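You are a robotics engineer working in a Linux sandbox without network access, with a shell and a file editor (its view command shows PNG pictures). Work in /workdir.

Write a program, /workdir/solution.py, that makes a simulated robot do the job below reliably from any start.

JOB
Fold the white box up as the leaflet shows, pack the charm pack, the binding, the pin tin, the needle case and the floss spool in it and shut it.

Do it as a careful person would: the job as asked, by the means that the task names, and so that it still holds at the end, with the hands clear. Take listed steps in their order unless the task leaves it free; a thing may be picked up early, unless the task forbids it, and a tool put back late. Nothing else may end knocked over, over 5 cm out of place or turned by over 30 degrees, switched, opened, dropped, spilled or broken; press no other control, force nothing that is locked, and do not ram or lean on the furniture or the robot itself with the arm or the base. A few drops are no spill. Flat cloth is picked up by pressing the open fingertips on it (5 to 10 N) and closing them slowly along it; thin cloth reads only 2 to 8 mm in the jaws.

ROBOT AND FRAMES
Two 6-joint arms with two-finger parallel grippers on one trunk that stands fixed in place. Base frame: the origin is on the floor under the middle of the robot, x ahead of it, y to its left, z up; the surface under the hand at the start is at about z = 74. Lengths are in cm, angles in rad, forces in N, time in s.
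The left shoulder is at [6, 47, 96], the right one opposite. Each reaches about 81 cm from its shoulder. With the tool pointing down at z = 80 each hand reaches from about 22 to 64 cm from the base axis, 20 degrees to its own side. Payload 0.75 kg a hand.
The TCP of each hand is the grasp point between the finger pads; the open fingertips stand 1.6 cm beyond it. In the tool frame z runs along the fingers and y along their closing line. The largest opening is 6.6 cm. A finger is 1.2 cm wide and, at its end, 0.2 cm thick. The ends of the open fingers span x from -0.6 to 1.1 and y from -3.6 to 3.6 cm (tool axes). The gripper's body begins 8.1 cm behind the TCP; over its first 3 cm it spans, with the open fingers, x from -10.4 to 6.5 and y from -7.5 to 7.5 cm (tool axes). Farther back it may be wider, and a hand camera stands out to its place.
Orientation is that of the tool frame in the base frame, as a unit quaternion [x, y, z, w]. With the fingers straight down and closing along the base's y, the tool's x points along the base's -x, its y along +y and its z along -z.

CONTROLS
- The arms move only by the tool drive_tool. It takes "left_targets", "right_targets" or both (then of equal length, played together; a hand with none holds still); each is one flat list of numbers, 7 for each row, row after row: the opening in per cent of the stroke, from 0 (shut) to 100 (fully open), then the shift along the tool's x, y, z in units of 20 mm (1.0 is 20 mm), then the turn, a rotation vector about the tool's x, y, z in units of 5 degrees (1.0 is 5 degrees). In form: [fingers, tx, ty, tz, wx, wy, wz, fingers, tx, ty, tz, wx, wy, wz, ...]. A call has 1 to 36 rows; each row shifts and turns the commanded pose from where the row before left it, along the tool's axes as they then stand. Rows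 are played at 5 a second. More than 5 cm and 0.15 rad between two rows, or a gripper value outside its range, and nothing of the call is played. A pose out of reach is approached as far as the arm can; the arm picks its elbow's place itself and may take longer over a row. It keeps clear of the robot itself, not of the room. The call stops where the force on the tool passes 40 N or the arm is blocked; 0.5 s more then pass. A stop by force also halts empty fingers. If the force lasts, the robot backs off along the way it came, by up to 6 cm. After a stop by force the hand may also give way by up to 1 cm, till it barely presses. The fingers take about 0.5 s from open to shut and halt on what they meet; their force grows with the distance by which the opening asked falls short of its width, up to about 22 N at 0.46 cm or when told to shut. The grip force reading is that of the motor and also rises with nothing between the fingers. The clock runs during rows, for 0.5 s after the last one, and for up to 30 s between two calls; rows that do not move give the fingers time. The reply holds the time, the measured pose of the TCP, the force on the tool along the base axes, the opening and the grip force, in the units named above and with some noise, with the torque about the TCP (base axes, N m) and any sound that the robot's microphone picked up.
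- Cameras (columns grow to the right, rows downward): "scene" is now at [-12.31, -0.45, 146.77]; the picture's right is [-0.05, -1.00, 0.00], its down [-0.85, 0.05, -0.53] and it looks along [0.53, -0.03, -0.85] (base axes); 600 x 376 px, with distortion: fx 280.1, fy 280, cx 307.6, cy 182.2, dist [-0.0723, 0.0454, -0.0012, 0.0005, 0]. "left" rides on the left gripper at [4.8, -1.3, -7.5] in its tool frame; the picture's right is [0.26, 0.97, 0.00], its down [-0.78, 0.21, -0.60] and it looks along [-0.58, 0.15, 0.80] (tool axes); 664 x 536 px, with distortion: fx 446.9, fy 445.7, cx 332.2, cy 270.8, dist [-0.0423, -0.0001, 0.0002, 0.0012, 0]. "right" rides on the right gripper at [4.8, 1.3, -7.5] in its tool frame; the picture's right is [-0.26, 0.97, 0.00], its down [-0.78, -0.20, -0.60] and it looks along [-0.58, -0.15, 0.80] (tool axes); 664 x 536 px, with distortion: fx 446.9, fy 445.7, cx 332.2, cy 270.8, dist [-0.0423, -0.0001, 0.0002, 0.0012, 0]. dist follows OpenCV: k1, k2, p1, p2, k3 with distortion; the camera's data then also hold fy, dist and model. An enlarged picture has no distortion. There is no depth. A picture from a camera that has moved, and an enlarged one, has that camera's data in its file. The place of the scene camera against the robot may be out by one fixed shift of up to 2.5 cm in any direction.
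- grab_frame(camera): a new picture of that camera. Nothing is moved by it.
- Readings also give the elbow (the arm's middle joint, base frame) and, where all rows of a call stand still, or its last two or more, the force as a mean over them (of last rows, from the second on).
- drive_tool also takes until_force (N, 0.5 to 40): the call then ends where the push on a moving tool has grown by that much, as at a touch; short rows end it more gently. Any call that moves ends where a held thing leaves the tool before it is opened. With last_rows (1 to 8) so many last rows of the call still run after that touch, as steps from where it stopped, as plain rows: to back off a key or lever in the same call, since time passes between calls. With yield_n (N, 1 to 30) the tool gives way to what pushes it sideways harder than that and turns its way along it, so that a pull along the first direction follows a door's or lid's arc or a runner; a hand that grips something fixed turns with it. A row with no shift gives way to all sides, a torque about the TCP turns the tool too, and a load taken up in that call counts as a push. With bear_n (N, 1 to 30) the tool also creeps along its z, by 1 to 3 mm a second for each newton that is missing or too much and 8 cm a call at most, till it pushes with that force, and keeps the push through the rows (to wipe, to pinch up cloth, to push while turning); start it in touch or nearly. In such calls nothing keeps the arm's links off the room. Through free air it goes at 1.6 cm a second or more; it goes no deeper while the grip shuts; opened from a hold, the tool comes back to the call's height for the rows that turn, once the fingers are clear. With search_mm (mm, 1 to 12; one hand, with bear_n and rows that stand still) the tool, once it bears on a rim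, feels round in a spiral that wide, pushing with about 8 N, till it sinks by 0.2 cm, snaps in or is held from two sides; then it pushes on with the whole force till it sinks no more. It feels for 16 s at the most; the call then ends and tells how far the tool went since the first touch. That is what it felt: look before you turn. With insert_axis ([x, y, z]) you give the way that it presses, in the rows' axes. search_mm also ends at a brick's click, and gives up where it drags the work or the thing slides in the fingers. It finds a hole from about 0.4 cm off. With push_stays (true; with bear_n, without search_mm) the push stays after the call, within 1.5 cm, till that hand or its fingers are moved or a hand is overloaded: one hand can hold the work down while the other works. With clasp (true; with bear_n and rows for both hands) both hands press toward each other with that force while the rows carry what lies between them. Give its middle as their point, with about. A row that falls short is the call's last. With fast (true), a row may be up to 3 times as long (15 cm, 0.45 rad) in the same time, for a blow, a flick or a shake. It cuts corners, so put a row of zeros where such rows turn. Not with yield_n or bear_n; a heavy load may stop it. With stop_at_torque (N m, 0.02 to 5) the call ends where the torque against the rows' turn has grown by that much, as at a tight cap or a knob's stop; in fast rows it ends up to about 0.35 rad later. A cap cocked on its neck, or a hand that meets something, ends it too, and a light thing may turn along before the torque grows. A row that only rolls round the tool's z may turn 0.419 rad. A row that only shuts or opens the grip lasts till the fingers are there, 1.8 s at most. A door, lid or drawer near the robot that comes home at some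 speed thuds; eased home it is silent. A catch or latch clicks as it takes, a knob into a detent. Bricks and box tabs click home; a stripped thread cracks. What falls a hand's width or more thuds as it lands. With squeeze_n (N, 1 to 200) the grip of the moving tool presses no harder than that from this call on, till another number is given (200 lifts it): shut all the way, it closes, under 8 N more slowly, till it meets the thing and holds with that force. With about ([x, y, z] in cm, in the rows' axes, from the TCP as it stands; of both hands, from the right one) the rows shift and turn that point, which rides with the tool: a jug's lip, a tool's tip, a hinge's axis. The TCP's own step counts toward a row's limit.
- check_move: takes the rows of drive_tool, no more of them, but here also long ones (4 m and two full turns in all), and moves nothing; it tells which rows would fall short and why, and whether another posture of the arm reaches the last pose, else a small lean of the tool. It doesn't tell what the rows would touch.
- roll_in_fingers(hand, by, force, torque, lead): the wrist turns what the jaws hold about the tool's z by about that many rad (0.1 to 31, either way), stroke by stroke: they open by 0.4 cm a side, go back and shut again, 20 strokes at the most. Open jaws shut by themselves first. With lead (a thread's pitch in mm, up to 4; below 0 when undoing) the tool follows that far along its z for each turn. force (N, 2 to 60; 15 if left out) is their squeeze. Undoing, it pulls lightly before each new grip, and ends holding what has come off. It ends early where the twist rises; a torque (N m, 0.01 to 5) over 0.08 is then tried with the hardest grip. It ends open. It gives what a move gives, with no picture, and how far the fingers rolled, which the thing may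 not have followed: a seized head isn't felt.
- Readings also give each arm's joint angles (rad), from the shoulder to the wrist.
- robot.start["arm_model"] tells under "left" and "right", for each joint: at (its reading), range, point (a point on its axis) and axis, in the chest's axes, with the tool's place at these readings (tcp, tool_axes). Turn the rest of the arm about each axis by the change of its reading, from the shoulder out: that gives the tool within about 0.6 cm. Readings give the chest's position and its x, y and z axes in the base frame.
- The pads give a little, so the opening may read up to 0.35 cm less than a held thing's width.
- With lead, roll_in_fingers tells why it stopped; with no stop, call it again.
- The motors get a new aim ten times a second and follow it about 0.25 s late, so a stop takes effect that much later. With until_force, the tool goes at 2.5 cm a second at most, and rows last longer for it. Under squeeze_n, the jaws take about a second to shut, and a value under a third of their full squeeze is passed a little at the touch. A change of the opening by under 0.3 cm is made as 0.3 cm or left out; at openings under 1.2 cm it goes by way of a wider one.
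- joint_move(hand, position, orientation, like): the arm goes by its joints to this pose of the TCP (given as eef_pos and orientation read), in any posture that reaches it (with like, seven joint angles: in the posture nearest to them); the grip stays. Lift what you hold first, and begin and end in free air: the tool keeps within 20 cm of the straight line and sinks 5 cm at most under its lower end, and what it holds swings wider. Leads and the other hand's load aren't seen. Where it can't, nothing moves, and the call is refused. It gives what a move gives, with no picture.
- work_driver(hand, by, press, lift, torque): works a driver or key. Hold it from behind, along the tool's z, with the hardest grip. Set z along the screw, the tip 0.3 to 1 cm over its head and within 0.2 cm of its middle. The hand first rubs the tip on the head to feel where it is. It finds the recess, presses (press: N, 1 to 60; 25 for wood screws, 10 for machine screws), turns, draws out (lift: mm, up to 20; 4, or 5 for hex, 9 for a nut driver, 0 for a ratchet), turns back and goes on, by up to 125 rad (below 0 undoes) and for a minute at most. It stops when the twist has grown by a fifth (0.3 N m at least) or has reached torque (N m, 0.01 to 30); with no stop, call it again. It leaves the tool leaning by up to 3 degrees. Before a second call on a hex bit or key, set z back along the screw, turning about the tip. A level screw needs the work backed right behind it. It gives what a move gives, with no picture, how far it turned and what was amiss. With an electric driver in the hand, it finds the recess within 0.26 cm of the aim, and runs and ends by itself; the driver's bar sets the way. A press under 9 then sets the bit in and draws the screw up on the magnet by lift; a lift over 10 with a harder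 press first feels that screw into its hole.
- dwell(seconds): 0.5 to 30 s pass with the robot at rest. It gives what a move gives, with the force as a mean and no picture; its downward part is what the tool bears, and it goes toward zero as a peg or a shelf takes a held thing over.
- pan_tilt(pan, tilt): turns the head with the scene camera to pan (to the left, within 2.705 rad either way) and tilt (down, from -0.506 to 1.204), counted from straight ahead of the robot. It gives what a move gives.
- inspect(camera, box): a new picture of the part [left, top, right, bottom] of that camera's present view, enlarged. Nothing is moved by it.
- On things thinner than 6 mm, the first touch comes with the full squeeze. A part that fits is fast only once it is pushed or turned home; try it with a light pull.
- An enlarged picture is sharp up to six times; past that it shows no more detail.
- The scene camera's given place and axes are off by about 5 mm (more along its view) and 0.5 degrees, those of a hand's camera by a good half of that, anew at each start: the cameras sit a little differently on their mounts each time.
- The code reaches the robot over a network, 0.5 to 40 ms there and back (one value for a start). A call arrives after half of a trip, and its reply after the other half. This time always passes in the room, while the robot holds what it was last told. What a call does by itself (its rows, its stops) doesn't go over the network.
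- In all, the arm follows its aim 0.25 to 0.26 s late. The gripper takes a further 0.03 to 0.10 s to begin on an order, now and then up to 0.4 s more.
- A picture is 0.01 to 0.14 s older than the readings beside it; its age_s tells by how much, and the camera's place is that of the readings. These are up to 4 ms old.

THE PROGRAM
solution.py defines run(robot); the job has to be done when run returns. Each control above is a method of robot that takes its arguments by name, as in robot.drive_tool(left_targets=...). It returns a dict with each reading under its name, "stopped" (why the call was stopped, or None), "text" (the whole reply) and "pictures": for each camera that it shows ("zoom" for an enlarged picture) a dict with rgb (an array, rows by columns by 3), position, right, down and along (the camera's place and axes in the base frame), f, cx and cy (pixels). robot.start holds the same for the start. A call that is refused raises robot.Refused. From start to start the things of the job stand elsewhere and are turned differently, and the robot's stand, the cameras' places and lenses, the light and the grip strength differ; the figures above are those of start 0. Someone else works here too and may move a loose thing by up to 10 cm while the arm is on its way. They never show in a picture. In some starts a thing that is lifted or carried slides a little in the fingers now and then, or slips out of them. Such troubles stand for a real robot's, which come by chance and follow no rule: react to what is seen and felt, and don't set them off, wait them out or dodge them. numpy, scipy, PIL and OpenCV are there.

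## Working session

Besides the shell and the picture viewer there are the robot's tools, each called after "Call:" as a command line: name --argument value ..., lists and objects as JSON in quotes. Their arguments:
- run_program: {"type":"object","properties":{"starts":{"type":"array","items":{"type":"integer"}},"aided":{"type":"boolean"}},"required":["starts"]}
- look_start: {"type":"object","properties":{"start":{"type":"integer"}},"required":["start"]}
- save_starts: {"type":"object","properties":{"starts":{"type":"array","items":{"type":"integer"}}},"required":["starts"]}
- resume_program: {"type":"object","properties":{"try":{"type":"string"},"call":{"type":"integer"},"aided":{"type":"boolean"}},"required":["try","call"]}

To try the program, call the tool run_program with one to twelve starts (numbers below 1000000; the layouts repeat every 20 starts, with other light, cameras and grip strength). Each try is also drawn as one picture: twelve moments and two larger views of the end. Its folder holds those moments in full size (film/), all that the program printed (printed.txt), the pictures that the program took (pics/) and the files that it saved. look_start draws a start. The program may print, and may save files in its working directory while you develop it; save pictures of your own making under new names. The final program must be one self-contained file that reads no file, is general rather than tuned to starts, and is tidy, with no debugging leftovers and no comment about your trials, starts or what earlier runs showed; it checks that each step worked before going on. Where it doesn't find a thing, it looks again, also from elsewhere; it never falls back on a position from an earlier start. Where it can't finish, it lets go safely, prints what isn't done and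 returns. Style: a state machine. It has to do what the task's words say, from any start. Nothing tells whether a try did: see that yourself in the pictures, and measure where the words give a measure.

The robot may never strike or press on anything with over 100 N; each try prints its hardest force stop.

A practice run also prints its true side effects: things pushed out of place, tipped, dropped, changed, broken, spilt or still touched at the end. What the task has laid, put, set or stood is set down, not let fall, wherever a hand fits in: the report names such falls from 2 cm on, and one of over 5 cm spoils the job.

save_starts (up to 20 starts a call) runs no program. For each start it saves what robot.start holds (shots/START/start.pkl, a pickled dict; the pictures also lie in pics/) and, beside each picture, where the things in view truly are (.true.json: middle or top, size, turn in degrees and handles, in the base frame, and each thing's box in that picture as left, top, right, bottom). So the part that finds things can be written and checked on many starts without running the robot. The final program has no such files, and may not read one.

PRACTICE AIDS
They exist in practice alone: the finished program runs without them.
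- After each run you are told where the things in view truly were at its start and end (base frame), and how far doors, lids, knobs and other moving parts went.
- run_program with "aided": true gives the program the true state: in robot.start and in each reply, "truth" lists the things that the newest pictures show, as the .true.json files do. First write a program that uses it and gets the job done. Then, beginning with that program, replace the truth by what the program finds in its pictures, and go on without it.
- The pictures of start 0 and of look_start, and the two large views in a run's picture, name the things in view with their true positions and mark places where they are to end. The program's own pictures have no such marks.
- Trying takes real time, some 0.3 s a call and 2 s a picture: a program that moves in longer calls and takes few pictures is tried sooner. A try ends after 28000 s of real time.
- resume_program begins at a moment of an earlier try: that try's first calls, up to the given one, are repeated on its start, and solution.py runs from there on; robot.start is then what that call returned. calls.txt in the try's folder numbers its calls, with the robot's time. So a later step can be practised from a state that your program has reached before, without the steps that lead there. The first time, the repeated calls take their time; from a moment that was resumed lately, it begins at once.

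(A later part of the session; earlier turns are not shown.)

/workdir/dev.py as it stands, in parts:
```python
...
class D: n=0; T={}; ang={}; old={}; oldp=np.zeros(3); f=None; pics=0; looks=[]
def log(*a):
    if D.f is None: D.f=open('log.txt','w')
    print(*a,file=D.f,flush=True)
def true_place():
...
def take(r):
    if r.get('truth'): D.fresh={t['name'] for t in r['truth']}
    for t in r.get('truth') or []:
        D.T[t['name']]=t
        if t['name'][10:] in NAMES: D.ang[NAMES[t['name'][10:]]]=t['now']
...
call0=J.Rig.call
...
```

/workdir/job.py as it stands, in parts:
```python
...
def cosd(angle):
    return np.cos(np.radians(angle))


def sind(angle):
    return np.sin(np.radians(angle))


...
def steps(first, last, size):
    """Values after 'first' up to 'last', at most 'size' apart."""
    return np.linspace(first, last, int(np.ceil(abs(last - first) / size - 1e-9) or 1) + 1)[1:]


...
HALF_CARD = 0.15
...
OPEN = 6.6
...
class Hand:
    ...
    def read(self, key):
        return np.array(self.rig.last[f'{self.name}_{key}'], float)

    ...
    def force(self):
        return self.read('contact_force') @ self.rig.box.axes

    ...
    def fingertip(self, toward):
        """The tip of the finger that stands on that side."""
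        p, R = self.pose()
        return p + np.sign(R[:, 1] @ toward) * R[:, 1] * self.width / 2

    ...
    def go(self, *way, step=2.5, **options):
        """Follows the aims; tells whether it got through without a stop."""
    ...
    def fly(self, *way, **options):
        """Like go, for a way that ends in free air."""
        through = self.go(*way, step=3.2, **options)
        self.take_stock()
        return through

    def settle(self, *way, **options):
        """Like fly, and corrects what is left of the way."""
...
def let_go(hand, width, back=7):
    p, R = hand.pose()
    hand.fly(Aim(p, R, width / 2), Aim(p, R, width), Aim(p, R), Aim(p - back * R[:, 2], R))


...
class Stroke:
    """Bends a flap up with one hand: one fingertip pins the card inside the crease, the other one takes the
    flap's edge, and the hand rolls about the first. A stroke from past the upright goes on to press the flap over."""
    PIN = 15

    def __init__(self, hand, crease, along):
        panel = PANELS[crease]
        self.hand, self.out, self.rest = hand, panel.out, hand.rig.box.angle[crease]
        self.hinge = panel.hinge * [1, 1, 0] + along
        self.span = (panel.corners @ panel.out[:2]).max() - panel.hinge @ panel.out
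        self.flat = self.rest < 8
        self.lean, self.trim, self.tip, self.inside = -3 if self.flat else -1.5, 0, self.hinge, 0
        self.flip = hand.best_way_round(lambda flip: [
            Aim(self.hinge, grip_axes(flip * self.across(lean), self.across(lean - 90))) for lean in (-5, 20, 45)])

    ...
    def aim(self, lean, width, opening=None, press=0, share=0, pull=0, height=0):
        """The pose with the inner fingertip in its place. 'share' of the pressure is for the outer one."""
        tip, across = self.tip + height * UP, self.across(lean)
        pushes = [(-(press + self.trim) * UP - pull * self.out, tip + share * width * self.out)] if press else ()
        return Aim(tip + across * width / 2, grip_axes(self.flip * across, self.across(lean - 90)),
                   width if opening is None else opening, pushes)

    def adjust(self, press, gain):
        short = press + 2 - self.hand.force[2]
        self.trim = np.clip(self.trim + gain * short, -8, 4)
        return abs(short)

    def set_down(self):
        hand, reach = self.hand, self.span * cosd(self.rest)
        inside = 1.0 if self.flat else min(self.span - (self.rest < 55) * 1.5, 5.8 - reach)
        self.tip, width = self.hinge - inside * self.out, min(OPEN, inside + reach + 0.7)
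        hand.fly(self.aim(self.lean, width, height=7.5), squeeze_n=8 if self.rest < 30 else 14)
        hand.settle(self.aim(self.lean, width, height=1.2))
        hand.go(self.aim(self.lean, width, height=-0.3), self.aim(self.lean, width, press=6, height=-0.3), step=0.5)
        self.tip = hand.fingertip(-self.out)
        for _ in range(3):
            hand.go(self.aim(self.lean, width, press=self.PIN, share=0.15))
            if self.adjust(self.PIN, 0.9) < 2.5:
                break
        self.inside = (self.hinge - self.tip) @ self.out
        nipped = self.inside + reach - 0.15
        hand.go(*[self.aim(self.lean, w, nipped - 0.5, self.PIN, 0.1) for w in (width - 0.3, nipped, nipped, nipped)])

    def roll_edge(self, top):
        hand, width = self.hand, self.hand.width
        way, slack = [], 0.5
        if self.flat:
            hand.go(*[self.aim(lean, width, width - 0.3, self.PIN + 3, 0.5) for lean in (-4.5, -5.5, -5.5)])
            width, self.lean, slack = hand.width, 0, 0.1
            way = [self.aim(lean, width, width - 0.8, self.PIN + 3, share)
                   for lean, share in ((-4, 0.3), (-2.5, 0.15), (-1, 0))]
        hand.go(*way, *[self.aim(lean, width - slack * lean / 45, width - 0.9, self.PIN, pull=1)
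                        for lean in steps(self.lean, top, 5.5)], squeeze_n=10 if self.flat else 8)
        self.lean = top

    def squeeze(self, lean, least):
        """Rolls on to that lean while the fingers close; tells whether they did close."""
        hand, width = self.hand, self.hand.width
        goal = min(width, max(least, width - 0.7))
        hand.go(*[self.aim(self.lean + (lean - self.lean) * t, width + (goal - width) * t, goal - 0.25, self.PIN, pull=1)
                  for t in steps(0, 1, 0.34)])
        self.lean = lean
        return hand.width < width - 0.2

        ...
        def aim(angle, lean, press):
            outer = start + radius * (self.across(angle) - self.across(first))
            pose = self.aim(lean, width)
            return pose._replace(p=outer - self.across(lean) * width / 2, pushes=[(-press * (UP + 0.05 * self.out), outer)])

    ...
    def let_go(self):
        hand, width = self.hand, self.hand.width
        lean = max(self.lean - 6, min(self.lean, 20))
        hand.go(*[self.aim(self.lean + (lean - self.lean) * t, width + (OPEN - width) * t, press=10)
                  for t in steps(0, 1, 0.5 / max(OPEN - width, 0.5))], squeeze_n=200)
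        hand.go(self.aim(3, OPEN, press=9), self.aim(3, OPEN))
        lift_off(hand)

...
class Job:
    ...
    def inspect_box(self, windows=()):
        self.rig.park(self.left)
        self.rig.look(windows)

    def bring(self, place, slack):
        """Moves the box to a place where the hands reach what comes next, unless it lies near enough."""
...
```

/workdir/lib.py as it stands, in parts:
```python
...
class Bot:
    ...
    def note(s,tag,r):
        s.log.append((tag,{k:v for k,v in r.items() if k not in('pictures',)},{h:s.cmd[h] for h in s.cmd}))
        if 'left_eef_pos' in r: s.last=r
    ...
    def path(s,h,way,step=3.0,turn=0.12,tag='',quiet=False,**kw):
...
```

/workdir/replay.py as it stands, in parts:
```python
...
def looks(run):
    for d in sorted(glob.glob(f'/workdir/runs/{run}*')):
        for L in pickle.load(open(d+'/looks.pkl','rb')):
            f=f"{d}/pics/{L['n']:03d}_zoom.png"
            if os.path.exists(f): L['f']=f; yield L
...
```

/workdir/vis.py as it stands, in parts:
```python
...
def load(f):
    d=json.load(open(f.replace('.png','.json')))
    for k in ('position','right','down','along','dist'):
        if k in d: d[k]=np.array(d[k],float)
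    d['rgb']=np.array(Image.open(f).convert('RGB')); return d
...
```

```bash
cd /workdir; cat dev.py show.py replay.py devvis.py build.py; ls runs | tail -20; ls runs/061_start1 | head; ls runs/061_start1/pics | head -20; ls runs/061_start1/pics | wc -l; ls runs/061_start1/pics | tail
```

```text
"""Dev wrapper: logs calls and truth to log.txt, pickles the job at each state for resume."""
import sys, pickle, time, traceback, numpy as np
import job as J
np.set_printoptions(precision=2, suppress=True, linewidth=200)
NAMES={'left side':'left side','right side':'right side','front wall':'front','wall top':'top','inner wall':'inner','back wall':'back','lid':'lid','lid flap':'tuck','left lid wing':'left wing','right lid wing':'right wing',**{e:e for e in ('left front ear','right front ear','left back ear','right back ear')}}
SH={'left side':'Ls','right side':'Rs','front':'Fw','top':'Wt','inner':'Iw','back':'Bw','lid':'Lid','tuck':'Tk','left wing':'LW','right wing':'RW','left front ear':'LF','right front ear':'RF','left back ear':'LB','right back ear':'RB'}
class D: n=0; T={}; ang={}; old={}; oldp=np.zeros(3); f=None; pics=0; looks=[]
def log(*a):
    if D.f is None: D.f=open('log.txt','w')
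    print(*a,file=D.f,flush=True)
def true_place():
    if 'white box' not in D.T: return np.zeros(3)
    t=D.T['white box']; yaw=t['yaw']; ys=[]
    for a,b,k in (('left side','right side',0),('front wall','back wall',90)):
        if 'white box '+a in D.fresh and 'white box '+b in D.fresh:
            d=np.array(D.T['white box '+b]['pivot'])-D.T['white box '+a]['pivot']
            ys.append((np.degrees(np.arctan2(d[1],d[0]))-k+180)%360-180)
    if ys and abs(np.mean(ys)-yaw)<1.5: yaw=np.mean(ys)
    return np.r_[t['centre'][:2],yaw]
def take(r):
    if r.get('truth'): D.fresh={t['name'] for t in r['truth']}
    for t in r.get('truth') or []:
        D.T[t['name']]=t
        if t['name'][10:] in NAMES: D.ang[NAMES[t['name'][10:]]]=t['now']
def changes():
    out=''; p=true_place()
    if np.abs((p-D.oldp)/[1,1,4]).max()>0.15: out+=f'box{p.round(1)} '; D.oldp=p
    if D.T.get('white box',{}).get('tilt'): out+=f"tilt{D.T['white box']['tilt']} "
    for k,v in D.ang.items():
        if abs(v-D.old.get(k,0))>0.9: out+=f'{SH[k]}={v:.0f} '; D.old[k]=v
    return out
call0=J.Rig.call
def call(self,control,**kw):
    r=call0(self,control,**kw); D.n+=1; take(r)
    f=sys._getframe(1); hand=None
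    while f.f_code.co_name in ('go','fly','settle','visit','wait','park','zoom','<listcomp>','together'):
        if isinstance(f.f_locals.get('self'),J.Hand): hand=f.f_locals['self']
        f=f.f_back
    s=f'[{D.n}] {f.f_code.co_name}:{f.f_lineno}'
    for h in (self.left,self.right):
        if h.name+'_targets' in kw:
            p,R=h.pose(); g=self.box.inside(h.goal[0])
            s+=f" {h.name[0]} p={p.round(1)} e={(p-g).round(1)} F={h.force.round().astype(int)} w={h.width} g={float(h.read('finger_force')):.0f}"
    if control!='drive_tool': s+=' '+control
    if r.get('stopped'): s+=' STOP '+r['stopped'][8:90]
    s+=''.join(' '+l for l in r['text'].split('\n') if l.startswith('heard'))
    log(s,'|',changes())
    return r
J.Rig.call=call
J.Rig.note=lambda self,t:log('   #',t)
look0=J.Rig.look
def look(self,*a,**kw):
    t=time.process_time(); before=self.box; r=look0(self,*a,**kw); b=self.box; e=b.place-true_place()
    log(f'   LOOK {time.process_time()-t:.1f}s place={b.place.round(1)} err={e.round(2)}',' '.join(f'{SH[k]}={b.angle[k]:.0f}({b.angle[k]-D.ang.get(k,0):+.0f})' for k in sorted(self.worked)))
    D.looks.append(dict(n=D.n,before=(before.place,before.angle),args=a,place=true_place(),ang=dict(D.ang),err=self.scene_error,worked=set(self.worked),seen=(b.place,b.angle)))
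    pickle.dump(D.looks,open('looks.pkl','wb'))
    return r
J.Rig.look=look
solve0=J.Arm.solve
def solve(self,p,R,q):
    q,e=solve0(self,p,R,q)
    if (e>0.15 or abs(q[5])>3.05) and sys._getframe(1).f_code.co_name=='rows' and D.miss!=D.n: D.miss=D.n; log('   IK miss',p.round(1),round(e,2),q.round(2))
    return q,e
J.Arm.solve=solve; D.miss=-1; D.fresh=set()
def save(job,state):
    rig=job.rig; robot,last=rig.robot,rig.last; rig.robot=None; rig.last={k:v for k,v in last.items() if k!='pictures'}
    rig.scene.maps={}; keep=rig.scene.rgb,rig.scene.fall,rig.scene.hidden; rig.scene.rgb=rig.scene.fall=rig.scene.hidden=None
    pickle.dump((job,state,D.T,D.ang),open(f'state_{D.n:04d}.pkl','wb')); rig.robot,rig.last=robot,last
    rig.scene.rgb,rig.scene.fall,rig.scene.hidden=keep
def run(robot,resume=None,until=None,first=None,script=None):
    take(robot.start)
    if resume:
        job,name,D.T,D.ang=pickle.load(open(f'/workdir/runs/{resume[0]}/state_{resume[1]:04d}.pkl','rb')); D.n=resume[1]; D.fresh=set(); take(robot.start)
        job.rig.robot=robot; fresh=J.Job.__new__(J.Job); name=first or name
    else: job=J.Job(robot); name='find_blank'
    try:
        if script: return script(job)
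        while name and name!=until:
            log(f'== {name} @{D.n}'); s=getattr(job,name)(); name=s and s.__name__
            save(job,name)
        log('== END',name,D.n)
    except Exception as e:
        log(traceback.format_exc()); print('FAILED',repr(e))
    print(name,D.n,true_place().round(1),' '.join(f'{SH[k]}={v:.0f}' for k,v in D.ang.items() if abs(v)>1))
"""python3 show.py RUN [from to] : digest or a range of calls"""
import sys,re,glob
for d in sorted(glob.glob(f'/workdir/runs/{sys.argv[1]}*')):
    L=open(d+'/log.txt').read().split('\n'); print('#####',d[14:])
    if len(sys.argv)>2:
        n=0
        for l in L:
            m=re.match(r'\[(\d+)\]',l); n=int(m.group(1)) if m else n
            if int(sys.argv[2])<=n<=int(sys.argv[3]) and not re.search(r'(inspect_box|look):\d+',l): print(re.sub(r'\s+',' ',re.sub(r':\d+','',l)).replace('[ ','[').replace(' ]',']')[:170])
        continue
    out=''; state=None; ang={}; peak={}; n=0
    for l in L:
        m=re.match(r'== (\w+) @(\d+)',l)
        if m:
            if m.group(1)!=state: state=m.group(1); out+=f'\n{state}:'
            out+=f' @{m.group(2)}'; peak={}
        elif l.startswith('['):
            n=int(re.match(r'\[(\d+)',l).group(1))
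            for k,v in re.findall(r'(\w+)=(-?\d+) ',l.split('|')[-1]+' '): peak[k]=max(peak.get(k,-99),int(v))
            if 'STOP' in l: x=re.search(r'at (\d+) N',l); out+=f" !{n}{'F' if 'force' in l else 'H' if 'held' in l else '?'}"
            if 'heard' in l: out+=' '+re.search(r'heard: ([^|]*)',l).group(1).strip()
            if 'carry' in l or 'slide' in l: out+=' mv'
        elif 'LOOK' in l:
            e=[float(x) for x in re.search(r'err=\[(.*?)\]',l).group(1).split()]
            A={k:(int(v),int(x)) for k,v,x in re.findall(r'(\w+)=(-?\d+)\(([-+]\d+)\)',l)}
            for k,(v,x) in A.items():
                if abs(v-x-ang.get(k,(0,0))[0]+ang.get(k,(0,0))[1])>2 or abs(x-ang.get(k,(0,0))[1])>3: out+=f" {k}{v-x}({x:+d})"+(f"^{peak[k]}" if peak.get(k,0)>v-x+8 else '')
            ang=A
            if max(abs(e[0]),abs(e[1]),abs(e[2])/4)>0.3: out+=f' E{e[0]:.1f},{e[1]:.1f},{e[2]:.1f}'
        elif 'IK miss' in l: out+=f' IK{n+1}'
        elif l.startswith('   #'): out+=' ['+l[5:]+']'
        elif l.startswith(('job.','== END')) or 'Error' in l: out+='\n'+l
    print(out.strip())
"""Offline replay of looks."""
from devvis import *
import pickle, glob, os, sys
np.set_printoptions(precision=2,suppress=True,linewidth=200)
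def looks(run):
    for d in sorted(glob.glob(f'/workdir/runs/{run}*')):
        for L in pickle.load(open(d+'/looks.pkl','rb')):
            f=f"{d}/pics/{L['n']:03d}_zoom.png"
            if os.path.exists(f): L['f']=f; yield L
def view(L):
    v=J.View(load(L['f'])); v.eye,v.axes=J.displaced((v.eye,v.axes),L['err']); return v
import json, numpy as np, cv2
from PIL import Image
from vis import load
import job as J
def draw(box,view,scale=1):
    im=cv2.resize(view.rgb,None,fx=scale,fy=scale,interpolation=cv2.INTER_CUBIC) if scale!=1 else view.rgb.copy()
    idx,sh,P,N=J.edges_of(box,view); px=view.project(P); f,ok=view.nearest(px,N,2); s=view.shows(px)
    for p,o,v in zip(px,ok,s):
        if np.abs(p).max()<3000: cv2.circle(im,tuple(int(round((x+0.5)*scale-0.5)) for x in p),1,(0,255,0) if o else (255,0,0) if v else (0,0,255),-1)
    return im
def grid(ims,out,cols=2,scale=1):
    h=max(i.shape[0] for i in ims); w=max(i.shape[1] for i in ims); W=np.zeros((h*((len(ims)+cols-1)//cols),w*cols,3),np.uint8)
    for k,i in enumerate(ims): W[k//cols*h:k//cols*h+i.shape[0],k%cols*w:k%cols*w+i.shape[1]]=i
    if scale!=1: W=cv2.resize(W,None,fx=scale,fy=scale,interpolation=cv2.INTER_AREA)
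    Image.fromarray(W).save(out)
import glob
open('/workdir/job.py','w').write(''.join(open(f).read() for f in sorted(glob.glob('/workdir/src/[a-z]_*.py'))))
046_start0
047_start0
048_start0
049_start0
050_start0
051_start0
052_start0
053_start0
054_start0
055_start0
056_start0
057_start0
058_start0
059_start0
060_start1
060_start3
060_start8
061_start1
061_start3
061_start8
calls.txt
film
film.png
log.txt
looks.pkl
pics
printed.txt
solution.py
state_0034.pkl
state_0050.pkl
000_left.json
000_left.png
000_right.json
000_right.png
000_scene.json
000_scene.png
004_scene.json
004_scene.png
005_zoom.json
005_zoom.png
006_zoom.json
006_zoom.png
008_left.json
008_left.png
011_left.json
011_left.png
013_left.json
013_left.png
016_left.json
016_left.png
92
418_zoom.json
418_zoom.png
431_zoom.json
431_zoom.png
444_zoom.json
444_zoom.png
457_zoom.json
457_zoom.png
471_zoom.json
471_zoom.png
```

```bash
cd /workdir; grep -n "^def \|^class " fold.py lib3.py; sed -n '/^def bite/,/^def [a-z_]*(/p' fold.py | head -80
```

```text
fold.py:2:def cosd(a): return np.cos(np.radians(a))
fold.py:3:def sind(a): return np.sin(np.radians(a))
fold.py:5:class Straddle:
fold.py:17:def gap_for(th,d,lean):
fold.py:21:def stroke(b,H,hinge,out,flip,W,th0,last,N=14,S=6,hold=12,v=True):
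fold.py:51:def pin(b,H,p,R,N=15,w=6.6):
fold.py:55:def unpin(b,H):
fold.py:57:def frame(y,pref):
fold.py:60:def shift(b,H,c,yaw,s=1,ths=80):
fold.py:68:def approach(b,H,p,near=52):
fold.py:71:def ear_pose(b,H,s,e,ths,th,flip,r=4.6,h=3.0,w=0):
fold.py:77:def ear(b,H,s,e,flip,last=150,hold=5):
fold.py:88:def both(b,lw,rw,tag=None,**kw):
fold.py:94:def ray(a): return np.array([0,-cosd(a),sind(a)])
fold.py:95:def chain(a,h,r,off=0.15):
fold.py:98:def far_at(tip,lean,w):
fold.py:101:def near_at(tip,lean,w=6.6):
fold.py:103:def lift_flap(b,H,last=80):
fold.py:116:def drag(b,H,d):
fold.py:119:def roll_in(b,H,a0,h0,r=3.6):
fold.py:132:def bite(b,H,hinge,out,flip,W,top=45,d=0.5,N=20,S=14,l0=-3.3,share=0.4,gap=0.6,tag=None,hold=0):
fold.py:149:def chisel(b,H,h0,last=78):
fold.py:159:def stroke(b,H,hinge,out,flip,W,th0,last,N=15,hold=12,v=None,top=42,Nf=28):
fold.py:207:def crease(b,H,name,hinge,out,flip,W,last,rest,n=7,**kw):
fold.py:211:def wrench(p,*loads):
fold.py:213:def roll_in(b,H,a0,h0,r=4.1,u=-4.9,K=1.8):
fold.py:231:def carry(b,H,p,R,c,yaw,w=3.5):
fold.py:239:def roll_margin(b,H,poses):
fold.py:244:def pick(b,H,hinge,out):
fold.py:247:def lid_ray(t): return np.array([0,cosd(t),sind(t)])
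fold.py:248:def lid_point(t,rho,off=0,a=None):
fold.py:251:def hold_front(b,H,u=-6.5,lean=40):
fold.py:255:def let_go(b,H):
fold.py:257:def lift_lid(b,H,flip,top=50):
fold.py:264:def rear_at(tip,l,flip,w=6.6):
fold.py:266:def lid_pose(t,flip,off=0,a=None):
fold.py:270:def bw(b):
fold.py:273:def ridge_pose(t,flip,w=3.0,up=0,back=0):
fold.py:277:def lift_by_wing(b,H,top=55,s=-1,th=100):
fold.py:287:def lid_at(a,l,rho,off=-0.15):
fold.py:289:def front_at(tip,l,flip,w=6.6):
lib3.py:8:class Hand:
lib3.py:79:class Rig(lib2.Rig):
def bite(b,H,hinge,out,flip,W,top=45,d=0.5,N=20,S=14,l0=-3.3,share=0.4,gap=0.6,tag=None,hold=0):
    hinge=np.array(hinge,float); out=np.array(out,float); A=Straddle(H,out,flip); A.lean=l0
    w0=min(6.6,d+W+gap); tip=hinge-d*out
    H.fly(A.at(tip+7*UP,l0,w0)+(w0,),squeeze_n=S)
    H.settle(A.at(tip+1.2*UP,l0,w0))
    H.go([A.at(tip+0.3*UP,l0,w0),A.at(tip+0.3*UP,l0,w0)+(w0,-5*UP,tip+share*w0*out)],step=0.5)
    tip=A.tip(); wc=d+W-0.15
    H.go([A.at(tip,l0,w)+(g,-N*UP,tip+share*w*out) for w,g in ((w0,w0),(w0,w0),(w0-0.3,wc-0.6),(wc,wc-0.6),(wc,wc-0.6),(wc,wc-0.6))],tag and 'close')
    tip=A.tip(); w=H.w
    H.go([A.at(tip,l,w-0.1*l/45)+(w-0.95,-N*(1-0.4*max(l,0)/45)*UP-2*out,tip) for l in np.linspace(l0,top,int(top/5.5)+2)[1:]],tag and 'roll'); A.lean=top
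    if hold: b.call('dwell',seconds=hold)
    peak=dict(b.ang)
    A.work(A.lean-4,6.6,6.6,10,bias=0,squeeze_n=200,n=3)
    A.work(3,6.6,6.6,8,bias=0)
    A.work(3,6.6,6.6,0,bias=0)
    tip=A.tip(); H.fly([A.at(tip+0.8*UP,3,6.6),A.at(tip+7.5*UP,3,6.6)])
    return peak
def chisel(b,H,h0,last=78):
```

```bash
cd /workdir; python3 show.py 061; python3 show.py 061_start8 100 150; tail -5 runs/061_start8/calls.txt; ls runs/061_start8/pics | tail -4
```

```text
##### 061_start1
find_blank: @0 E0.1,0.4,-0.2
fold_sides: @34 !46F E0.2,-0.4,-0.3 @50 E0.2,-0.4,-0.2 @66 Ls16(-1)^42 E0.2,-0.4,-0.3 @82 Ls30(+0)^67 E0.2,-0.4,-0.2 @96 Ls70(-1)^135 E0.2,-0.4,-0.0 @113 [bent 152 first 145 radius 2.7] Ls85(-1)^141 E0.2,-0.4,-0.2 @141 [bent 156 first 146 radius 3.1] LB-13(+0) LF-13(-1) Ls88(-1)^148 E0.2,-0.5,-0.2 @168 [bent 162 first 146 radius 3.2] LB-27(+1) LF-26(-1) Ls91(-1)^153 E0.2,-0.5,-0.2 @194 mv E0.2,-0.4,-0.0 E0.3,-0.4,0.0 @217 mv E0.3,-0.4,-0.1 [bent 163 first 149 radius 3.2] LB-41(+2)^-29 LF-40(-2)^-29 Ls95(-2)^161 E0.3,-0.4,-0.1 @253 mv Ls90(-2) E0.3,-0.4,0.0 E0.3,-0.3,-0.1 @273 E0.3,-0.4,0.0 @286 Rs3(-3) E0.3,-0.3,0.0 @300 !311H E0.3,-0.3,0.0 @316 mv E0.4,-0.4,0.0 E0.3,-0.4,0.1 @337 Rs18(-4)^49 E0.3,-0.3,0.1 @350 Rs28(-6)^60 E0.3,-0.4,-0.0 @365 mv E0.3,-0.4,0.1 Rs39(-12)^81 E0.4,-0.4,0.1 @384 Rs42(-15)^86 E0.4,-0.4,0.1 @397 E0.3,-0.4,0.0 @409 E0.3,-0.4,-0.1 @423
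job.Trouble: could not fold the right side
##### 061_start3
find_blank: @0 E-0.5,0.6,0.1
fold_sides: @34 E0.4,0.2,0.6 @48 Ls15(-1)^41 E0.4,0.3,0.5 @62 Ls30(-1)^66 E0.5,0.2,0.8 @77 Ls41(-1)^86 E0.4,0.3,0.9 @90 Ls70(-1)^139 E0.4,0.3,0.8 @108 [bent 165 first 143 radius 2.7] Ls80(-2)^141 E0.4,0.3,0.8 @134 mv E0.4,0.2,0.7 !154F [bent 156 first 144 radius 3.0] LB-12(-1)^0 LF-13(+0)^0 Ls88(-2)^148 E0.4,0.3,0.8 @169 [bent 162 first 145 radius 3.2] LB-39(-1)^-18 LF-39(+0)^-18 Ls95(-2)^160 E0.5,0.3,0.7 @196 mv Ls89(-1) E0.5,0.2,0.5 E0.6,0.2,1.0 @220 mv E0.6,0.3,1.1 [bent 163 first 151 radius 3.3] Ls95(-3)^159 E0.5,0.3,1.0 @255 mv Ls90(-3) E0.5,0.2,0.8 E0.6,0.2,1.0 @279 mv E0.6,0.3,0.6 [bent 165 first 152 radius 3.2] LB-45(+0) LF-45(+0) Ls97(-3)^162 E0.5,0.2,0.6 @315 mv Ls90(-2) E0.5,0.2,0.5 !333H Rs3(-3) E0.6,0.2,0.9 @338 mv E0.6,0.3,0.9 [bent 165 first 152 radius 3.2] Ls98(-3)^162 E0.6,0.3,0.5 @372 mv Ls89(-2) E0.6,0.2,0.9 E0.5,0.2,0.7 @395 mv E0.6,0.3,0.9 [bent 165 first 153 radius 3.3] Ls98(-3)^162 E0.6,0.3,0.8 @430 mv Ls91(-3) E0.6,0.3,0.8 Rs17(-4)^47 E0.6,0.2,0.6 @451 Rs30(-8)^66 E0.6,0.2,0.8 @464 Rs37(-13)^79 E0.6,0.2,0.9 @478 Rs40(-15)^85 E0.6,0.2,1.0 @491 Rs43(-17)^86 E0.6,0.2,1.1 @503 E0.7,0.2,0.8 @516 E0.6,0.2,0.8 @531 E0.6,0.2,1.0 @546
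job.Trouble: could not fold the right side
##### 061_start8
find_blank: @0 E-2.3,-0.6,0.5
fold_sides: @34 Ls19(-1)^46 E-0.6,0.2,0.6 @49 Ls33(+0)^73 E-0.6,0.1,0.6 @62 !75H Ls68(+0)^124 E-0.6,0.2,0.7 @80 [bent 152 first 147 radius 2.6] LB-13(+0) LF-13(-1) Ls88(-1)^147 E-0.5,0.2,0.8 @106 mv E-0.5,0.0,0.5 E-0.4,0.0,0.8 @127 mv E-0.4,0.1,1.1 [bent 156 first 147 radius 3.1] LB-25(+2) LF-24(-2) Ls91(-2)^152 E-0.4,0.1,0.8 @162 mv E-0.4,0.0,0.9 E-0.5,0.1,0.9 @182 E-0.4,0.0,0.9 @195 E-0.4,0.1,0.8 @208 E-0.4,0.1,0.9 @221 E-0.4,0.0,1.0 @236 mv E-0.4,0.1,0.7 E-0.5,0.0,0.9 @258 E-0.3,0.0,1.0 @271 E-0.4,0.1,1.1 @286 E-0.3,0.0,1.0 @302 mv E-0.4,0.1,0.7 E-0.4,0.0,0.9 @321 E-0.5,0.1,1.0 @334
job.Trouble: could not fold the right side
##### 061_start8
[100] press_over l p=[-5.5 0.1 1.3] e=[0.3 -0. -0.2] F=[6 -3 15] w=2.35 g=1 | 
 # bent 152 first 147 radius 2.6
[101] press_over l p=[-5.5 0.1 1.] e=[0.7 -0. -0.1] F=[-12 2 20] w=2.46 g=5 | Ls=146 
[102] let_go l p=[-6.8 0. 2.] e=[0.5 -0. 0.] F=[11 -4 8] w=6.55 g=0 | box[48.1 18. -15.4] LF=-13 Ls=88 LB=-13 
[103] let_go l p=[-7.6 0.1 0.5] e=[0.2 0.1 0.1] F=[9 -1 0] w=6.61 g=0 | box[47.9 18.2 -15.6] 
[104] lift_off l p=[-7.7 0.2 7.2] e=[-0.1 0.1 -0.3] F=[-1 1 -5] w=6.61 g=0 | 
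 LOOK 1.1s place=[47.4 18.4 -14.8] err=[-0.51 0.16 0.79] LB=-13(+0) LF=-14(-1) Ls=87(-1)
== fold_sides @106
[107] take_hold l p=[-9.2 -1.6 9.3] e=[0. 0.4 0.1] F=[-8 4 1] w=3.51 g=0 | 
[108] take_hold l p=[-9.3 -2.3 2.2] e=[0. -0.3 0.] F=[1 -2 3] w=3.51 g=0 | 
[109] take_hold l p=[-9.2 -2.1 2.1] e=[0.1 -0.1 -0.1] F=[3 -3 -2] w=3.51 g=0 | 
[110] take_hold l p=[-9.2 -2. 2.1] e=[0. -0. -0.1] F=[5 -4 1] w=0.17 g=32 | Ls=90 
[111] carry l p=[-16.7 -3. 2.1] e=[0.4 -0.1 0.] F=[8 -4 0] w=0.17 g=33 | box[40.3 21.3 -3.6] 
[112] let_go l p=[-16.7 -2.9 9.] e=[0. 0. -0.1] F=[-1 1 -6] w=3.51 g=0 | Ls=88 
 LOOK 0.2s place=[39.8 21.3 -2.9] err=[-0.5 0.04 0.51] LB=-13(+0) LF=-14(-1) Ls=88(-1)
[115] set_down l p=[11.3 -0. 7.4] e=[-0.1 -0. 0.] F=[-12 7 1] w=6.5 g=0 | 
[116] set_down l p=[11.5 -0. 1.1] e=[0.1 -0. 0.] F=[1 -1 3] w=6.5 g=0 | 
[117] set_down l p=[11.6 -0.1 0.] e=[0.2 -0.1 0.5] F=[1 0 19] w=6.35 g=0 | 
[118] set_down l p=[11.6 -0.1 0.] e=[-0. 0. 0.] F=[-15 8 21] w=6.32 g=0 | 
[119] set_down l p=[11.6 -0.1 0.] e=[-0.1 0. 0.] F=[-12 6 16] w=6.32 g=0 | 
[120] set_down l p=[11.3 -0.1 0.1] e=[0.3 0. 0.1] F=[10 -5 9] w=5.48 g=7 | box[40.5 21.2 -3.5] 
[121] roll_edge l p=[11.5 -0.1 0.1] e=[0.4 0. 0.2] F=[-10 3 19] w=5.19 g=0 | 
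[122] roll_edge l p=[10.3 0.1 1.6] e=[0.1 0.2 -0.2] F=[6 0 12] w=4.15 g=0 | box[39.7 21.2 -2.3] 
[123] let_go l p=[11.2 0.1 2.2] e=[0.1 0.2 0.1] F=[-5 4 4] w=6.55 g=0 | box[39.5 21.3 -2.6] 
[124] let_go l p=[11.7 -0.2 0.4] e=[0.1 -0.2 0.1] F=[-11 5 5] w=6.61 g=0 | 
[125] lift_off l p=[11.6 -0.1 7.] e=[-0.2 0.1 -0.5] F=[0 0 -4] w=6.61 g=0 | 
 LOOK 0.5s place=[39. 21.3 -1.8] err=[-0.37 0.04 0.75] LB=-12(+1) LF=-15(-1) Ls=86(-2) Rs=-2(-3)
== fold_sides @127
[128] take_hold l p=[-9.3 -1.5 8.9] e=[0.1 0.5 -0.3] F=[0 0 3] w=3.51 g=0 | 
[129] take_hold l p=[-9.4 -2.1 2.3] e=[-0. -0.1 0.1] F=[2 -2 4] w=3.51 g=0 | 
[130] take_hold l p=[-9.3 -2. 2.1] e=[0. 0. -0.1] F=[-1 1 4] w=0.17 g=33 | 
[131] carry l p=[-4. -2. 2.1] e=[-0.2 -0.1 -0.] F=[-7 5 4] w=0.17 g=33 | box[44.7 20.9 -4.] Ls=90 
[132] let_go l p=[-4.3 -2. 8.9] e=[-0.2 0. -0.2] F=[-1 0 -5] w=3.51 g=0 | Ls=88 
 LOOK 0.2s place=[44.3 21. -3.] err=[-0.4 0.08 1.06] LB=-12(+1) LF=-15(-1) Ls=86(-2) Rs=-2(-2)
[135] set_down l p=[-7.3 0. 7.6] e=[-0. 0. 0.1] F=[-6 6 2] w=5.8 g=0 | 
[136] set_down l p=[-7.1 -0.2 1.2] e=[0.1 -0.2 0.1] F=[1 -2 2] w=5.8 g=0 | 
[137] set_down l p=[-7.3 0.1 1.] e=[-0.1 0.1 -0.2] F=[2 -2 1] w=5.8 g=0 | 
[138] set_down l p=[-7.2 0.3 1.] e=[0. 0.3 -0.1] F=[3 -1 -5] w=5.8 g=0 | 
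[139] set_down l p=[-7.2 -0.3 0.2] e=[0. -0.3 0.5] F=[-4 5 14] w=5.77 g=0 | 
[140] set_down l p=[-7.4 -0.3 0.2] e=[-0.1 -0. 0.] F=[1 2 4] w=5.86 g=2 | 
[141] set_down l p=[-7.4 -0.3 0.2] e=[-0.2 -0.1 0.] F=[4 -1 7] w=5.86 g=2 | 
[142] set_down l p=[-7.4 -0.3 0.2] e=[-0.2 -0.1 0.] F=[4 0 7] w=5.86 g=2 | 
[143] set_down l p=[-7.4 -0.3 0.2] e=[-0.5 -0. 0.] F=[-6 4 21] w=4.93 g=16 | box[44.3 20.8 -4.1] Ls=94 
[144] squeeze l p=[-6.8 -0.3 0.7] e=[-0.4 0. -0.] F=[-13 6 21] w=4.09 g=1 | Ls=132 
[145] squeeze l p=[-6.1 -0.2 0.9] e=[-0.3 0. -0.] F=[-17 6 24] w=3.25 g=3 | box[44.5 20.7 -4.3] LF=-20 Ls=143 LB=-20 
[146] squeeze l p=[-5.5 -0.3 1.1] e=[-0. -0. -0.1] F=[-17 5 24] w=2.75 g=0 | box[44.9 20.7 -4.3] LF=-26 Ls=145 LB=-26 
[147] press_over l p=[-4.9 -0.3 1.6] e=[0.1 -0. 0.] F=[2 -4 14] w=2.84 g=4 | box[45.1 20.7 -4.3] LF=-28 Ls=148 LB=-29 
[148] press_over l p=[-4.9 -0.3 1.5] e=[0.1 -0. 0.] F=[-4 0 19] w=2.84 g=3 | LF=-31 LB=-32 
[149] press_over l p=[-4.8 -0.3 1.5] e=[0.2 -0. -0.] F=[-5 1 19] w=2.84 g=3 | LF=-36 Ls=150 LB=-37 
[150] press_over l p=[-4.8 -0.3 1.4] e=[0.2 -0. -0.1] F=[-4 0 18] w=2.84 g=2 | LF=-42 Ls=152 LB=-43 
330 495.6 s drive_tool
331 497.6 s drive_tool
332 499.0 s drive_tool
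333 501.5 s drive_tool
334 501.6 s inspect
364_zoom.json
364_zoom.png
378_zoom.json
378_zoom.png
```

```bash
cd /workdir; python3 - <<'EOF'
import re
s=open('src/e_fold.py').read()
a=s.index("    def adjust(self, press, gain):"); b=s.index("    def squeeze(self, lean, least):")
new='''    def adjust(self, press, gain):
        short = press + 2 - self.hand.force[2]
        self.trim = np.clip(self.trim + gain * short, -8, 8)
        return abs(short)

    def touch(self, lean, width, share):
        """Lowers the hand till one fingertip bears, and tells where both of them are then."""
        height = max(-width * sind(lean) - 2 * HALF_CARD, 0) - 0.1
        self.hand.go(self.aim(lean, width, height=height), self.aim(lean, width, None, 10, share, height=height), step=0.5)
        return self.hand.fingertip(-self.out), self.hand.fingertip(self.out)

    def set_down(self):
        """Stands the inner fingertip on the card and shuts the outer one against the flap's edge. At a flat
        flap it first feels for the lean at which that one just reaches the table."""
        hand, reach = self.hand, self.span * cosd(self.rest)
        inside = 1.0 if self.flat else min(self.span - (self.rest < 55) * 1.5, 5.8 - reach)
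        self.tip, width = self.hinge - inside * self.out, min(OPEN, inside + reach + 0.7)
        hand.fly(self.aim(0, width, height=7.5), squeeze_n=self.SQUEEZE if self.rest < 30 else 14)
        hand.settle(self.aim(0, width, height=1.2))
        if self.flat:
            table = self.touch(-8, width, 1)[1][2]
        self.tip = self.touch(2 if self.flat else 0, width, 0)[0]
        press, share = (self.BITE, self.SHARE) if self.flat else (self.PIN, 0)
        if self.flat:
            self.lean = np.degrees((table - self.tip[2]) / (inside + reach))
            hand.rig.note(f'level {self.lean:.1f} table {table:.2f} card {self.tip[2]:.2f}')
        for _ in range(3):
            hand.go(self.aim(self.lean, width, press=press, share=share))
            if self.adjust(press, 0.8) < 2.5:
                break
        self.inside = (self.hinge - hand.fingertip(-self.out)) @ self.out
        nipped = self.inside + reach - 0.15
        tight = nipped - 0.5 if self.flat else min(nipped - 0.5, self.inside + self.span * cosd(52))
        hand.go(*[self.aim(self.lean, w, tight, press, share) for w in (width - 0.3, nipped, nipped, nipped, nipped)])
        if not self.flat and self.rest < 45:
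            self.rest = max(self.rest, np.degrees(np.arccos(min((hand.width + 0.3 - self.inside) / self.span, 1))))
        hand.rig.note(f'inside {self.inside:.2f} rest {self.rest:.0f} tips {hand.fingertip(-self.out)} {hand.fingertip(self.out)}')

    def roll_edge(self, top):
        hand, width = self.hand, self.hand.width
        press, slack = (self.BITE, 0.1) if self.flat else (self.PIN, 0.5)
        hand.go(*[self.aim(lean, width - slack * lean / 45, width - 0.9, press, pull=1)
                  for lean in steps(self.lean, top, 5.5)])
        self.lean = top

'''
s=s[:a]+new+s[b:]
s=s.replace("    PIN = 15\n","    PIN, BITE, SHARE, SQUEEZE = 15, 20, 0.2, 9\n")
s=s.replace("self.lean, self.trim, self.tip, self.inside = -3 if self.flat else -1.5, 0, self.hinge, 0","self.lean, self.trim, self.tip, self.inside = -1.5, 0, self.hinge, 0")
open('src/e_fold.py','w').write(s)
EOF
python3 build.py
cat > solution.py <<'EOF'
import dev, job as J, numpy as np
from job import *
def script(job):
    job.bring((40.5,21.5,-3),1.5)
    for name,key in (('right side','right side'),('left side','left side')):
        for share,sq,top in ((0.2,9,7),(0.1,9,7),(0.35,9,7),(0.2,9,42)):
            J.Stroke.SHARE=share; J.Stroke.SQUEEZE=sq
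            s=Stroke(job.left,name,0*V); s.set_down(); w0=job.left.width; g0=float(job.left.read('finger_force')); s.roll_edge(top)
            dev.log(f'   # RESULT {name} share {share} sq {sq} top {top}: lean0 {s.lean} w {w0} g {g0} -> w {job.left.width} angle {dev.D.ang[key]:.1f}')
            s.let_go()
            if np.abs(dev.true_place()-ref[0]).max()>0.25 if ref else True:
                job.inspect_box({name:(0,30)} if top>20 else ()); ref[:]=[dev.true_place()]
ref=[]
def run(robot):
    p=robot.start['left_eef_pos']
    import pickle
    for r in ('061_start1','061_start3','061_start8'):
        job=pickle.load(open(f'/workdir/runs/{r}/state_0034.pkl','rb'))
        if np.abs(np.array(job[0].rig.last['left_joint angles'])-robot.start['left_joint angles']).max()<0.004 and np.abs(np.array(job[0].rig.last['right_joint angles'])-robot.start['right_joint angles']).max()<0.004: break
    print(r)
    dev.run(robot,resume=(r,34),script=script)
EOF
head -3 runs/061_start8/calls.txt; sed -n 33,37p runs/061_start8/calls.txt
```

```text
1 1.6 s drive_tool
2 3.6 s drive_tool
3 4.7 s pan_tilt
33 44.9 s inspect
34 46.3 s inspect
35 48.7 s drive_tool
36 49.7 s drive_tool
37 50.4 s drive_tool
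```

Call:
resume_program --try "061_start8" --call 34 --aided true

```text
start 8: the program crashed; ended at 46 s after 0 calls; force stops 0; side effects: none; picture: runs/062_start8/film.png
truly, at the start (base frame, cm): white box middle [45.5, 19.2, 74.1], turned -12.0 degrees; charm pack middle [51.7, -8.6, 75.7], turned -84.0 degrees; white box inside top [45.5, 19.4, 74.3], turned -12.0 degrees; binding middle [46.9, -16.3, 75.9], turned -88.0 degrees; pin tin middle [41.6, -8.5, 75.7], turned -88.0 degrees; needle case middle [32.7, -10.3, 75.6], turned -94.0 degrees; floss spool middle [37.4, -17.1, 76.0], turned -88.0 degrees; white box left front ear middle [31.6, 9.7, 74.1], turned to -0.0 degrees (shut 90.0, open 0.0); white box left side middle [34.2, 21.7, 74.1], turned to 0.0 degrees (shut 90.0, open 0.0); white box front wall middle [42.9, 7.4, 74.1], turned to -0.0 degrees (shut 90.0, open 0.0); white box wall top middle [42.3, 4.8, 74.1], turned to -0.0 degrees (shut 90.0, open 0.0); kit box parts board middle [42.8, -12.4, 74.4], turned -88.0 degrees; white box inner wall middle [41.8, 2.1, 74.1], turned to 0.0 degrees (shut 90.0, open 0.0); white box left back ear middle [36.8, 33.4, 74.1], turned to 0.0 degrees (shut 90.0, open 0.0); white box back wall middle [48.1, 31.0, 74.1], turned to -0.0 degrees (shut 90.0, open 0.0); white box right front ear middle [54.2, 4.8, 74.1], turned to -0.0 degrees (shut 90.0, open 0.0)
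truly, at the end (base frame, cm): white box middle [45.5, 19.2, 74.1], turned -12.0 degrees; charm pack middle [51.7, -8.6, 75.7], turned -84.0 degrees; white box inside top [45.5, 19.4, 74.3], turned -12.0 degrees; binding middle [46.9, -16.3, 75.9], turned -88.0 degrees; pin tin middle [41.6, -8.5, 75.7], turned -88.0 degrees; needle case middle [32.7, -10.3, 75.6], turned -94.0 degrees; floss spool middle [37.4, -17.1, 76.0], turned -88.0 degrees; white box left back ear middle [36.8, 33.4, 74.1], turned to 0.0 degrees (shut 90.0, open 0.0); white box left side middle [34.2, 21.7, 74.1], turned to 0.0 degrees (shut 90.0, open 0.0); kit box parts board middle [42.8, -12.4, 74.4], turned -88.0 degrees; white box back wall middle [48.1, 31.0, 74.1], turned to -0.0 degrees (shut 90.0, open 0.0); white box left lid wing middle [40.3, 44.9, 74.1], turned to 0.0 degrees (shut 90.0, open 0.0); white box lid middle [50.5, 42.3, 74.1], turned to 0.0 degrees (shut 90.0, open 0.0); white box left front ear middle [31.6, 9.7, 74.1], turned to -0.0 degrees (shut 90.0, open 0.0); white box right back ear middle [59.3, 28.5, 74.1], turned to 0.0 degrees (shut 90.0, open 0.0); white box front wall middle [42.9, 7.4, 74.1], turned to -0.0 degrees (shut 90.0, open 0.0)
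truly, parts that move: white box left front ear turns from 90 (shut) to 0 (open) degrees: -0 at the start, -0 to -0 on the way, -0 at the end; white box left side turns from 90 (shut) to 0 (open) degrees: 0 at the start, 0 to 0 on the way, 0 at the end; white box front wall turns from 90 (shut) to 0 (open) degrees: -0 at the start, -0 to -0 on the way, -0 at the end; white box wall top turns from 90 (shut) to 0 (open) degrees: -0 at the start, -0 to -0 on the way, -0 at the end; white box inner wall turns from 90 (shut) to 0 (open) degrees: 0 at the start, 0 to 0 on the way, 0 at the end; white box left back ear turns from 90 (shut) to 0 (open) degrees: 0 at the start, 0 to 0 on the way, 0 at the end; white box back wall turns from 90 (shut) to 0 (open) degrees: -0 at the start, -0 to -0 on the way, -0 at the end; white box right front ear turns from 90 (shut) to 0 (open) degrees: -0 at the start, -0 to -0 on the way, -0 at the end
Traceback (most recent call last):
  File "solution.py", line 1, in <module>
    import dev, job as J, numpy as np
ModuleNotFoundError: No module named 'dev'
```

```bash
cd /workdir; python3 - <<'EOF'
s=open('dev.py').read()
s=s.replace('''    pickle.dump((job,state,D.T,D.ang),open(f'state_{D.n:04d}.pkl','wb'));''','''    print(D.n,*key(last),file=open('states.txt','a'))
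    pickle.dump((job,state,D.T,D.ang),open(f'state_{D.n:04d}.pkl','wb'));''')
s=s.replace('''def save(job,state):''','''def key(r): return np.r_[r['t']/300,r['left_joint angles'],r['right_joint angles']]
def find_state(r):
    import glob
    best=min(((np.abs(row[1:]-key(r)).max(),-int(f.split('/')[3][:3]),f.split('/')[3],int(row[0])) for f in glob.glob('/workdir/runs/*/states.txt') for row in np.loadtxt(f,ndmin=2)))
    print('resumed',best); return best[2:]
def save(job,state):''')
s=s.replace('''    if resume:
        job,''','''    if resume is None and robot.start['t']>1: resume=find_state(robot.start)
    if resume:
        job,''')
s=s.replace("D.looks.append(dict(n=D.n,","D.looks.append(dict(n=D.n,zooms=D.pics,")
s=s.replace("r=call0(self,control,**kw); D.n+=1; take(r)","r=call0(self,control,**kw); D.n+=1; take(r); D.pics+=control=='inspect'")
open('dev.py','w').write(s)
import pickle,glob,sys,numpy as np
sys.path.insert(0,'.')
import dev
for d in glob.glob('runs/061*'):
    with open(d+'/states.txt','w') as o:
        for f in sorted(glob.glob(d+'/state_*.pkl')):
            print(int(f[-8:-4]),*dev.key(pickle.load(open(f,'rb'))[0].rig.last),file=o)
s=open('solution.py').read()
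s="import sys; sys.path.insert(0,'/workdir')\n"+s[:s.index('def run(robot)')]+"def run(robot): dev.run(robot,script=script)\n"
open('solution.py','w').write(s)
EOF
head -2 runs/061_start8/states.txt
```

```text
34 0.14966666666666667 0.468 -0.098 0.0 1.686 -0.002 1.534 -1.979 0.653 -0.065 0.0 1.735 0.016 1.464 -0.042
49 0.22333333333333333 0.476 -0.087 0.0 1.679 -0.01 1.508 -1.337 0.651 -0.07 0.0 1.73 0.014 1.47 -0.044
```

Call:
resume_program --try "061_start8" --call 34 --aided true

```text
start 8: the program ran to its end; ended at 184 s after 112 calls; force stops 1, the hardest at 40 N; side effects: none; picture: runs/063_start8/film.png
truly, at the start (base frame, cm): white box middle [45.5, 19.2, 74.1], turned -12.0 degrees; charm pack middle [51.7, -8.6, 75.7], turned -84.0 degrees; white box inside top [45.5, 19.4, 74.3], turned -12.0 degrees; binding middle [46.9, -16.3, 75.9], turned -88.0 degrees; pin tin middle [41.6, -8.5, 75.7], turned -88.0 degrees; needle case middle [32.7, -10.3, 75.6], turned -94.0 degrees; floss spool middle [37.4, -17.1, 76.0], turned -88.0 degrees; white box left front ear middle [31.6, 9.7, 74.1], turned to -0.0 degrees (shut 90.0, open 0.0); white box left side middle [34.2, 21.7, 74.1], turned to 0.0 degrees (shut 90.0, open 0.0); white box front wall middle [42.9, 7.4, 74.1], turned to -0.0 degrees (shut 90.0, open 0.0); white box wall top middle [42.3, 4.8, 74.1], turned to -0.0 degrees (shut 90.0, open 0.0); kit box parts board middle [42.8, -12.4, 74.4], turned -88.0 degrees; white box inner wall middle [41.8, 2.1, 74.1], turned to 0.0 degrees (shut 90.0, open 0.0); white box left back ear middle [36.8, 33.4, 74.1], turned to 0.0 degrees (shut 90.0, open 0.0); white box back wall middle [48.1, 31.0, 74.1], turned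 to -0.0 degrees (shut 90.0, open 0.0); white box right front ear middle [54.2, 4.8, 74.1], turned to -0.0 degrees (shut 90.0, open 0.0)
truly, at the end (base frame, cm): white box middle [40.2, 21.7, 74.1], turned -14.0 degrees; charm pack middle [51.7, -8.6, 75.7], turned -84.0 degrees; white box inside top [40.2, 21.8, 74.3], turned -14.0 degrees; binding middle [46.9, -16.3, 75.9], turned -88.0 degrees; pin tin middle [41.6, -8.5, 75.7], turned -88.0 degrees; needle case middle [32.7, -10.3, 75.6], turned -94.0 degrees; floss spool middle [37.4, -17.1, 76.0], turned -88.0 degrees; white box left side middle [29.0, 24.4, 74.4], turned to 4.9 degrees (shut 90.0, open 0.0); white box left back ear middle [31.8, 36.1, 74.4], turned to 0.3 degrees (shut 90.0, open 0.0); white box left front ear middle [26.1, 12.5, 74.4], turned to 0.1 degrees (shut 90.0, open 0.0); white box back wall middle [43.1, 33.4, 74.2], turned to 0.0 degrees (shut 90.0, open 0.0); white box front wall middle [37.4, 9.9, 74.2], turned to 0.1 degrees (shut 90.0, open 0.0); white box wall top middle [36.7, 7.3, 74.2], turned to -0.0 degrees (shut 90.0, open 0.0); white box inner wall middle [36.1, 4.7, 74.2], turned to -0.0 degrees (shut 90.0, open 0.0); white box right side middle [51.4, 19.0, 74.2], turned to 0.2 degrees (shut 90.0, open 0.0); white box left lid wing middle [35.6, 47.5, 74.2], turned to 0.1 degrees (shut 90.0, open 0.0)
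truly, parts that move: white box left front ear turns from 90 (shut) to 0 (open) degrees: -0 at the start, -0 to 0.1 on the way, 0.1 at the end; white box left side turns from 90 (shut) to 0 (open) degrees: 0 at the start, 0 to 11.7 on the way, 4.9 at the end; white box front wall turns from 90 (shut) to 0 (open) degrees: -0 at the start, -0 to 0.2 on the way, 0.1 at the end; white box wall top turns from 90 (shut) to 0 (open) degrees: -0 at the start, -0 to -0 on the way, -0 at the end; white box inner wall turns from 90 (shut) to 0 (open) degrees: 0 at the start, 0 to 0 on the way, -0 at the end; white box left back ear turns from 90 (shut) to 0 (open) degrees: 0 at the start, 0 to 0.3 on the way, 0.3 at the end; white box back wall turns from 90 (shut) to 0 (open) degrees: -0 at the start, -0 to 0.2 on the way, 0 at the end; white box right front ear turns from 90 (shut) to 0 (open) degrees: -0 at the start, -0 to 0.1 on the way, 0.1 at the end
resumed (np.float64(0.006000000000000005), -61, '061_start8', 34)
```

```bash
cd /workdir; ls -d runs/* | tail -1; grep -h "#" $(ls -d runs/* | tail -1)/log.txt | sed 's/  */ /g'
```

```text
runs/063_start8
 # level -2.6 table -0.07 card 0.20
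 # inside 1.12 rest 0 tips [ 8.06 -0. 0.18] [13.92 -0.04 -0.03]
 # RESULT right side share 0.2 sq 9 top 7: lean0 7 w 5.86 g 9.1 -> w 5.8 angle 11.4
 # level -3.0 table -0.08 card 0.23
 # inside 1.01 rest 0 tips [ 8.26 -0.12 0.17] [14.03 -0.2 -0.04]
 # RESULT right side share 0.1 sq 9 top 7: lean0 7 w 5.77 g 6.9 -> w 5.71 angle 11.7
 # level -3.0 table -0.09 card 0.21
 # inside 1.05 rest 0 tips [ 8.25 -0.03 0.16] [13.85 -0.07 -0.08]
 # RESULT right side share 0.35 sq 9 top 7: lean0 7 w 5.6 g 9.5 -> w 5.54 angle 11.9
 # level -2.6 table -0.06 card 0.20
 # inside 0.91 rest 0 tips [ 8.39 -0.18 0.17] [14.09 -0.24 -0.02]
 # RESULT right side share 0.2 sq 9 top 42: lean0 42 w 5.71 g 6.5 -> w 4.87 angle 0.0
 # level -2.6 table -0.03 card 0.23
 # inside 1.09 rest 0 tips [-8.2 -0.12 0.19] [-14.06 -0.22 0.01]
 # RESULT left side share 0.2 sq 9 top 7: lean0 7 w 5.86 g 9.3 -> w 5.83 angle 11.4
 # level -2.5 table -0.05 card 0.20
 # inside 1.12 rest 0 tips [-8.15 -0.2 0.17] [-14.12 -0.32 0.01]
 # RESULT left side share 0.1 sq 9 top 7: lean0 7 w 5.97 g 8.6 -> w 5.94 angle 11.0
 # level -2.7 table -0.05 card 0.22
 # inside 1.08 rest 0 tips [-8.24 -0.01 0.18] [-14.21 -0.07 0. ]
 # RESULT left side share 0.35 sq 9 top 7: lean0 7 w 5.97 g 7.1 -> w 5.92 angle 11.7
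 # level -2.6 table -0.03 card 0.23
 # inside 1.10 rest 0 tips [-8.22 0.04 0.19] [-14.14 0.01 -0. ]
 # RESULT left side share 0.2 sq 9 top 42: lean0 42 w 5.92 g 8.9 -> w 5.39 angle 4.9
```

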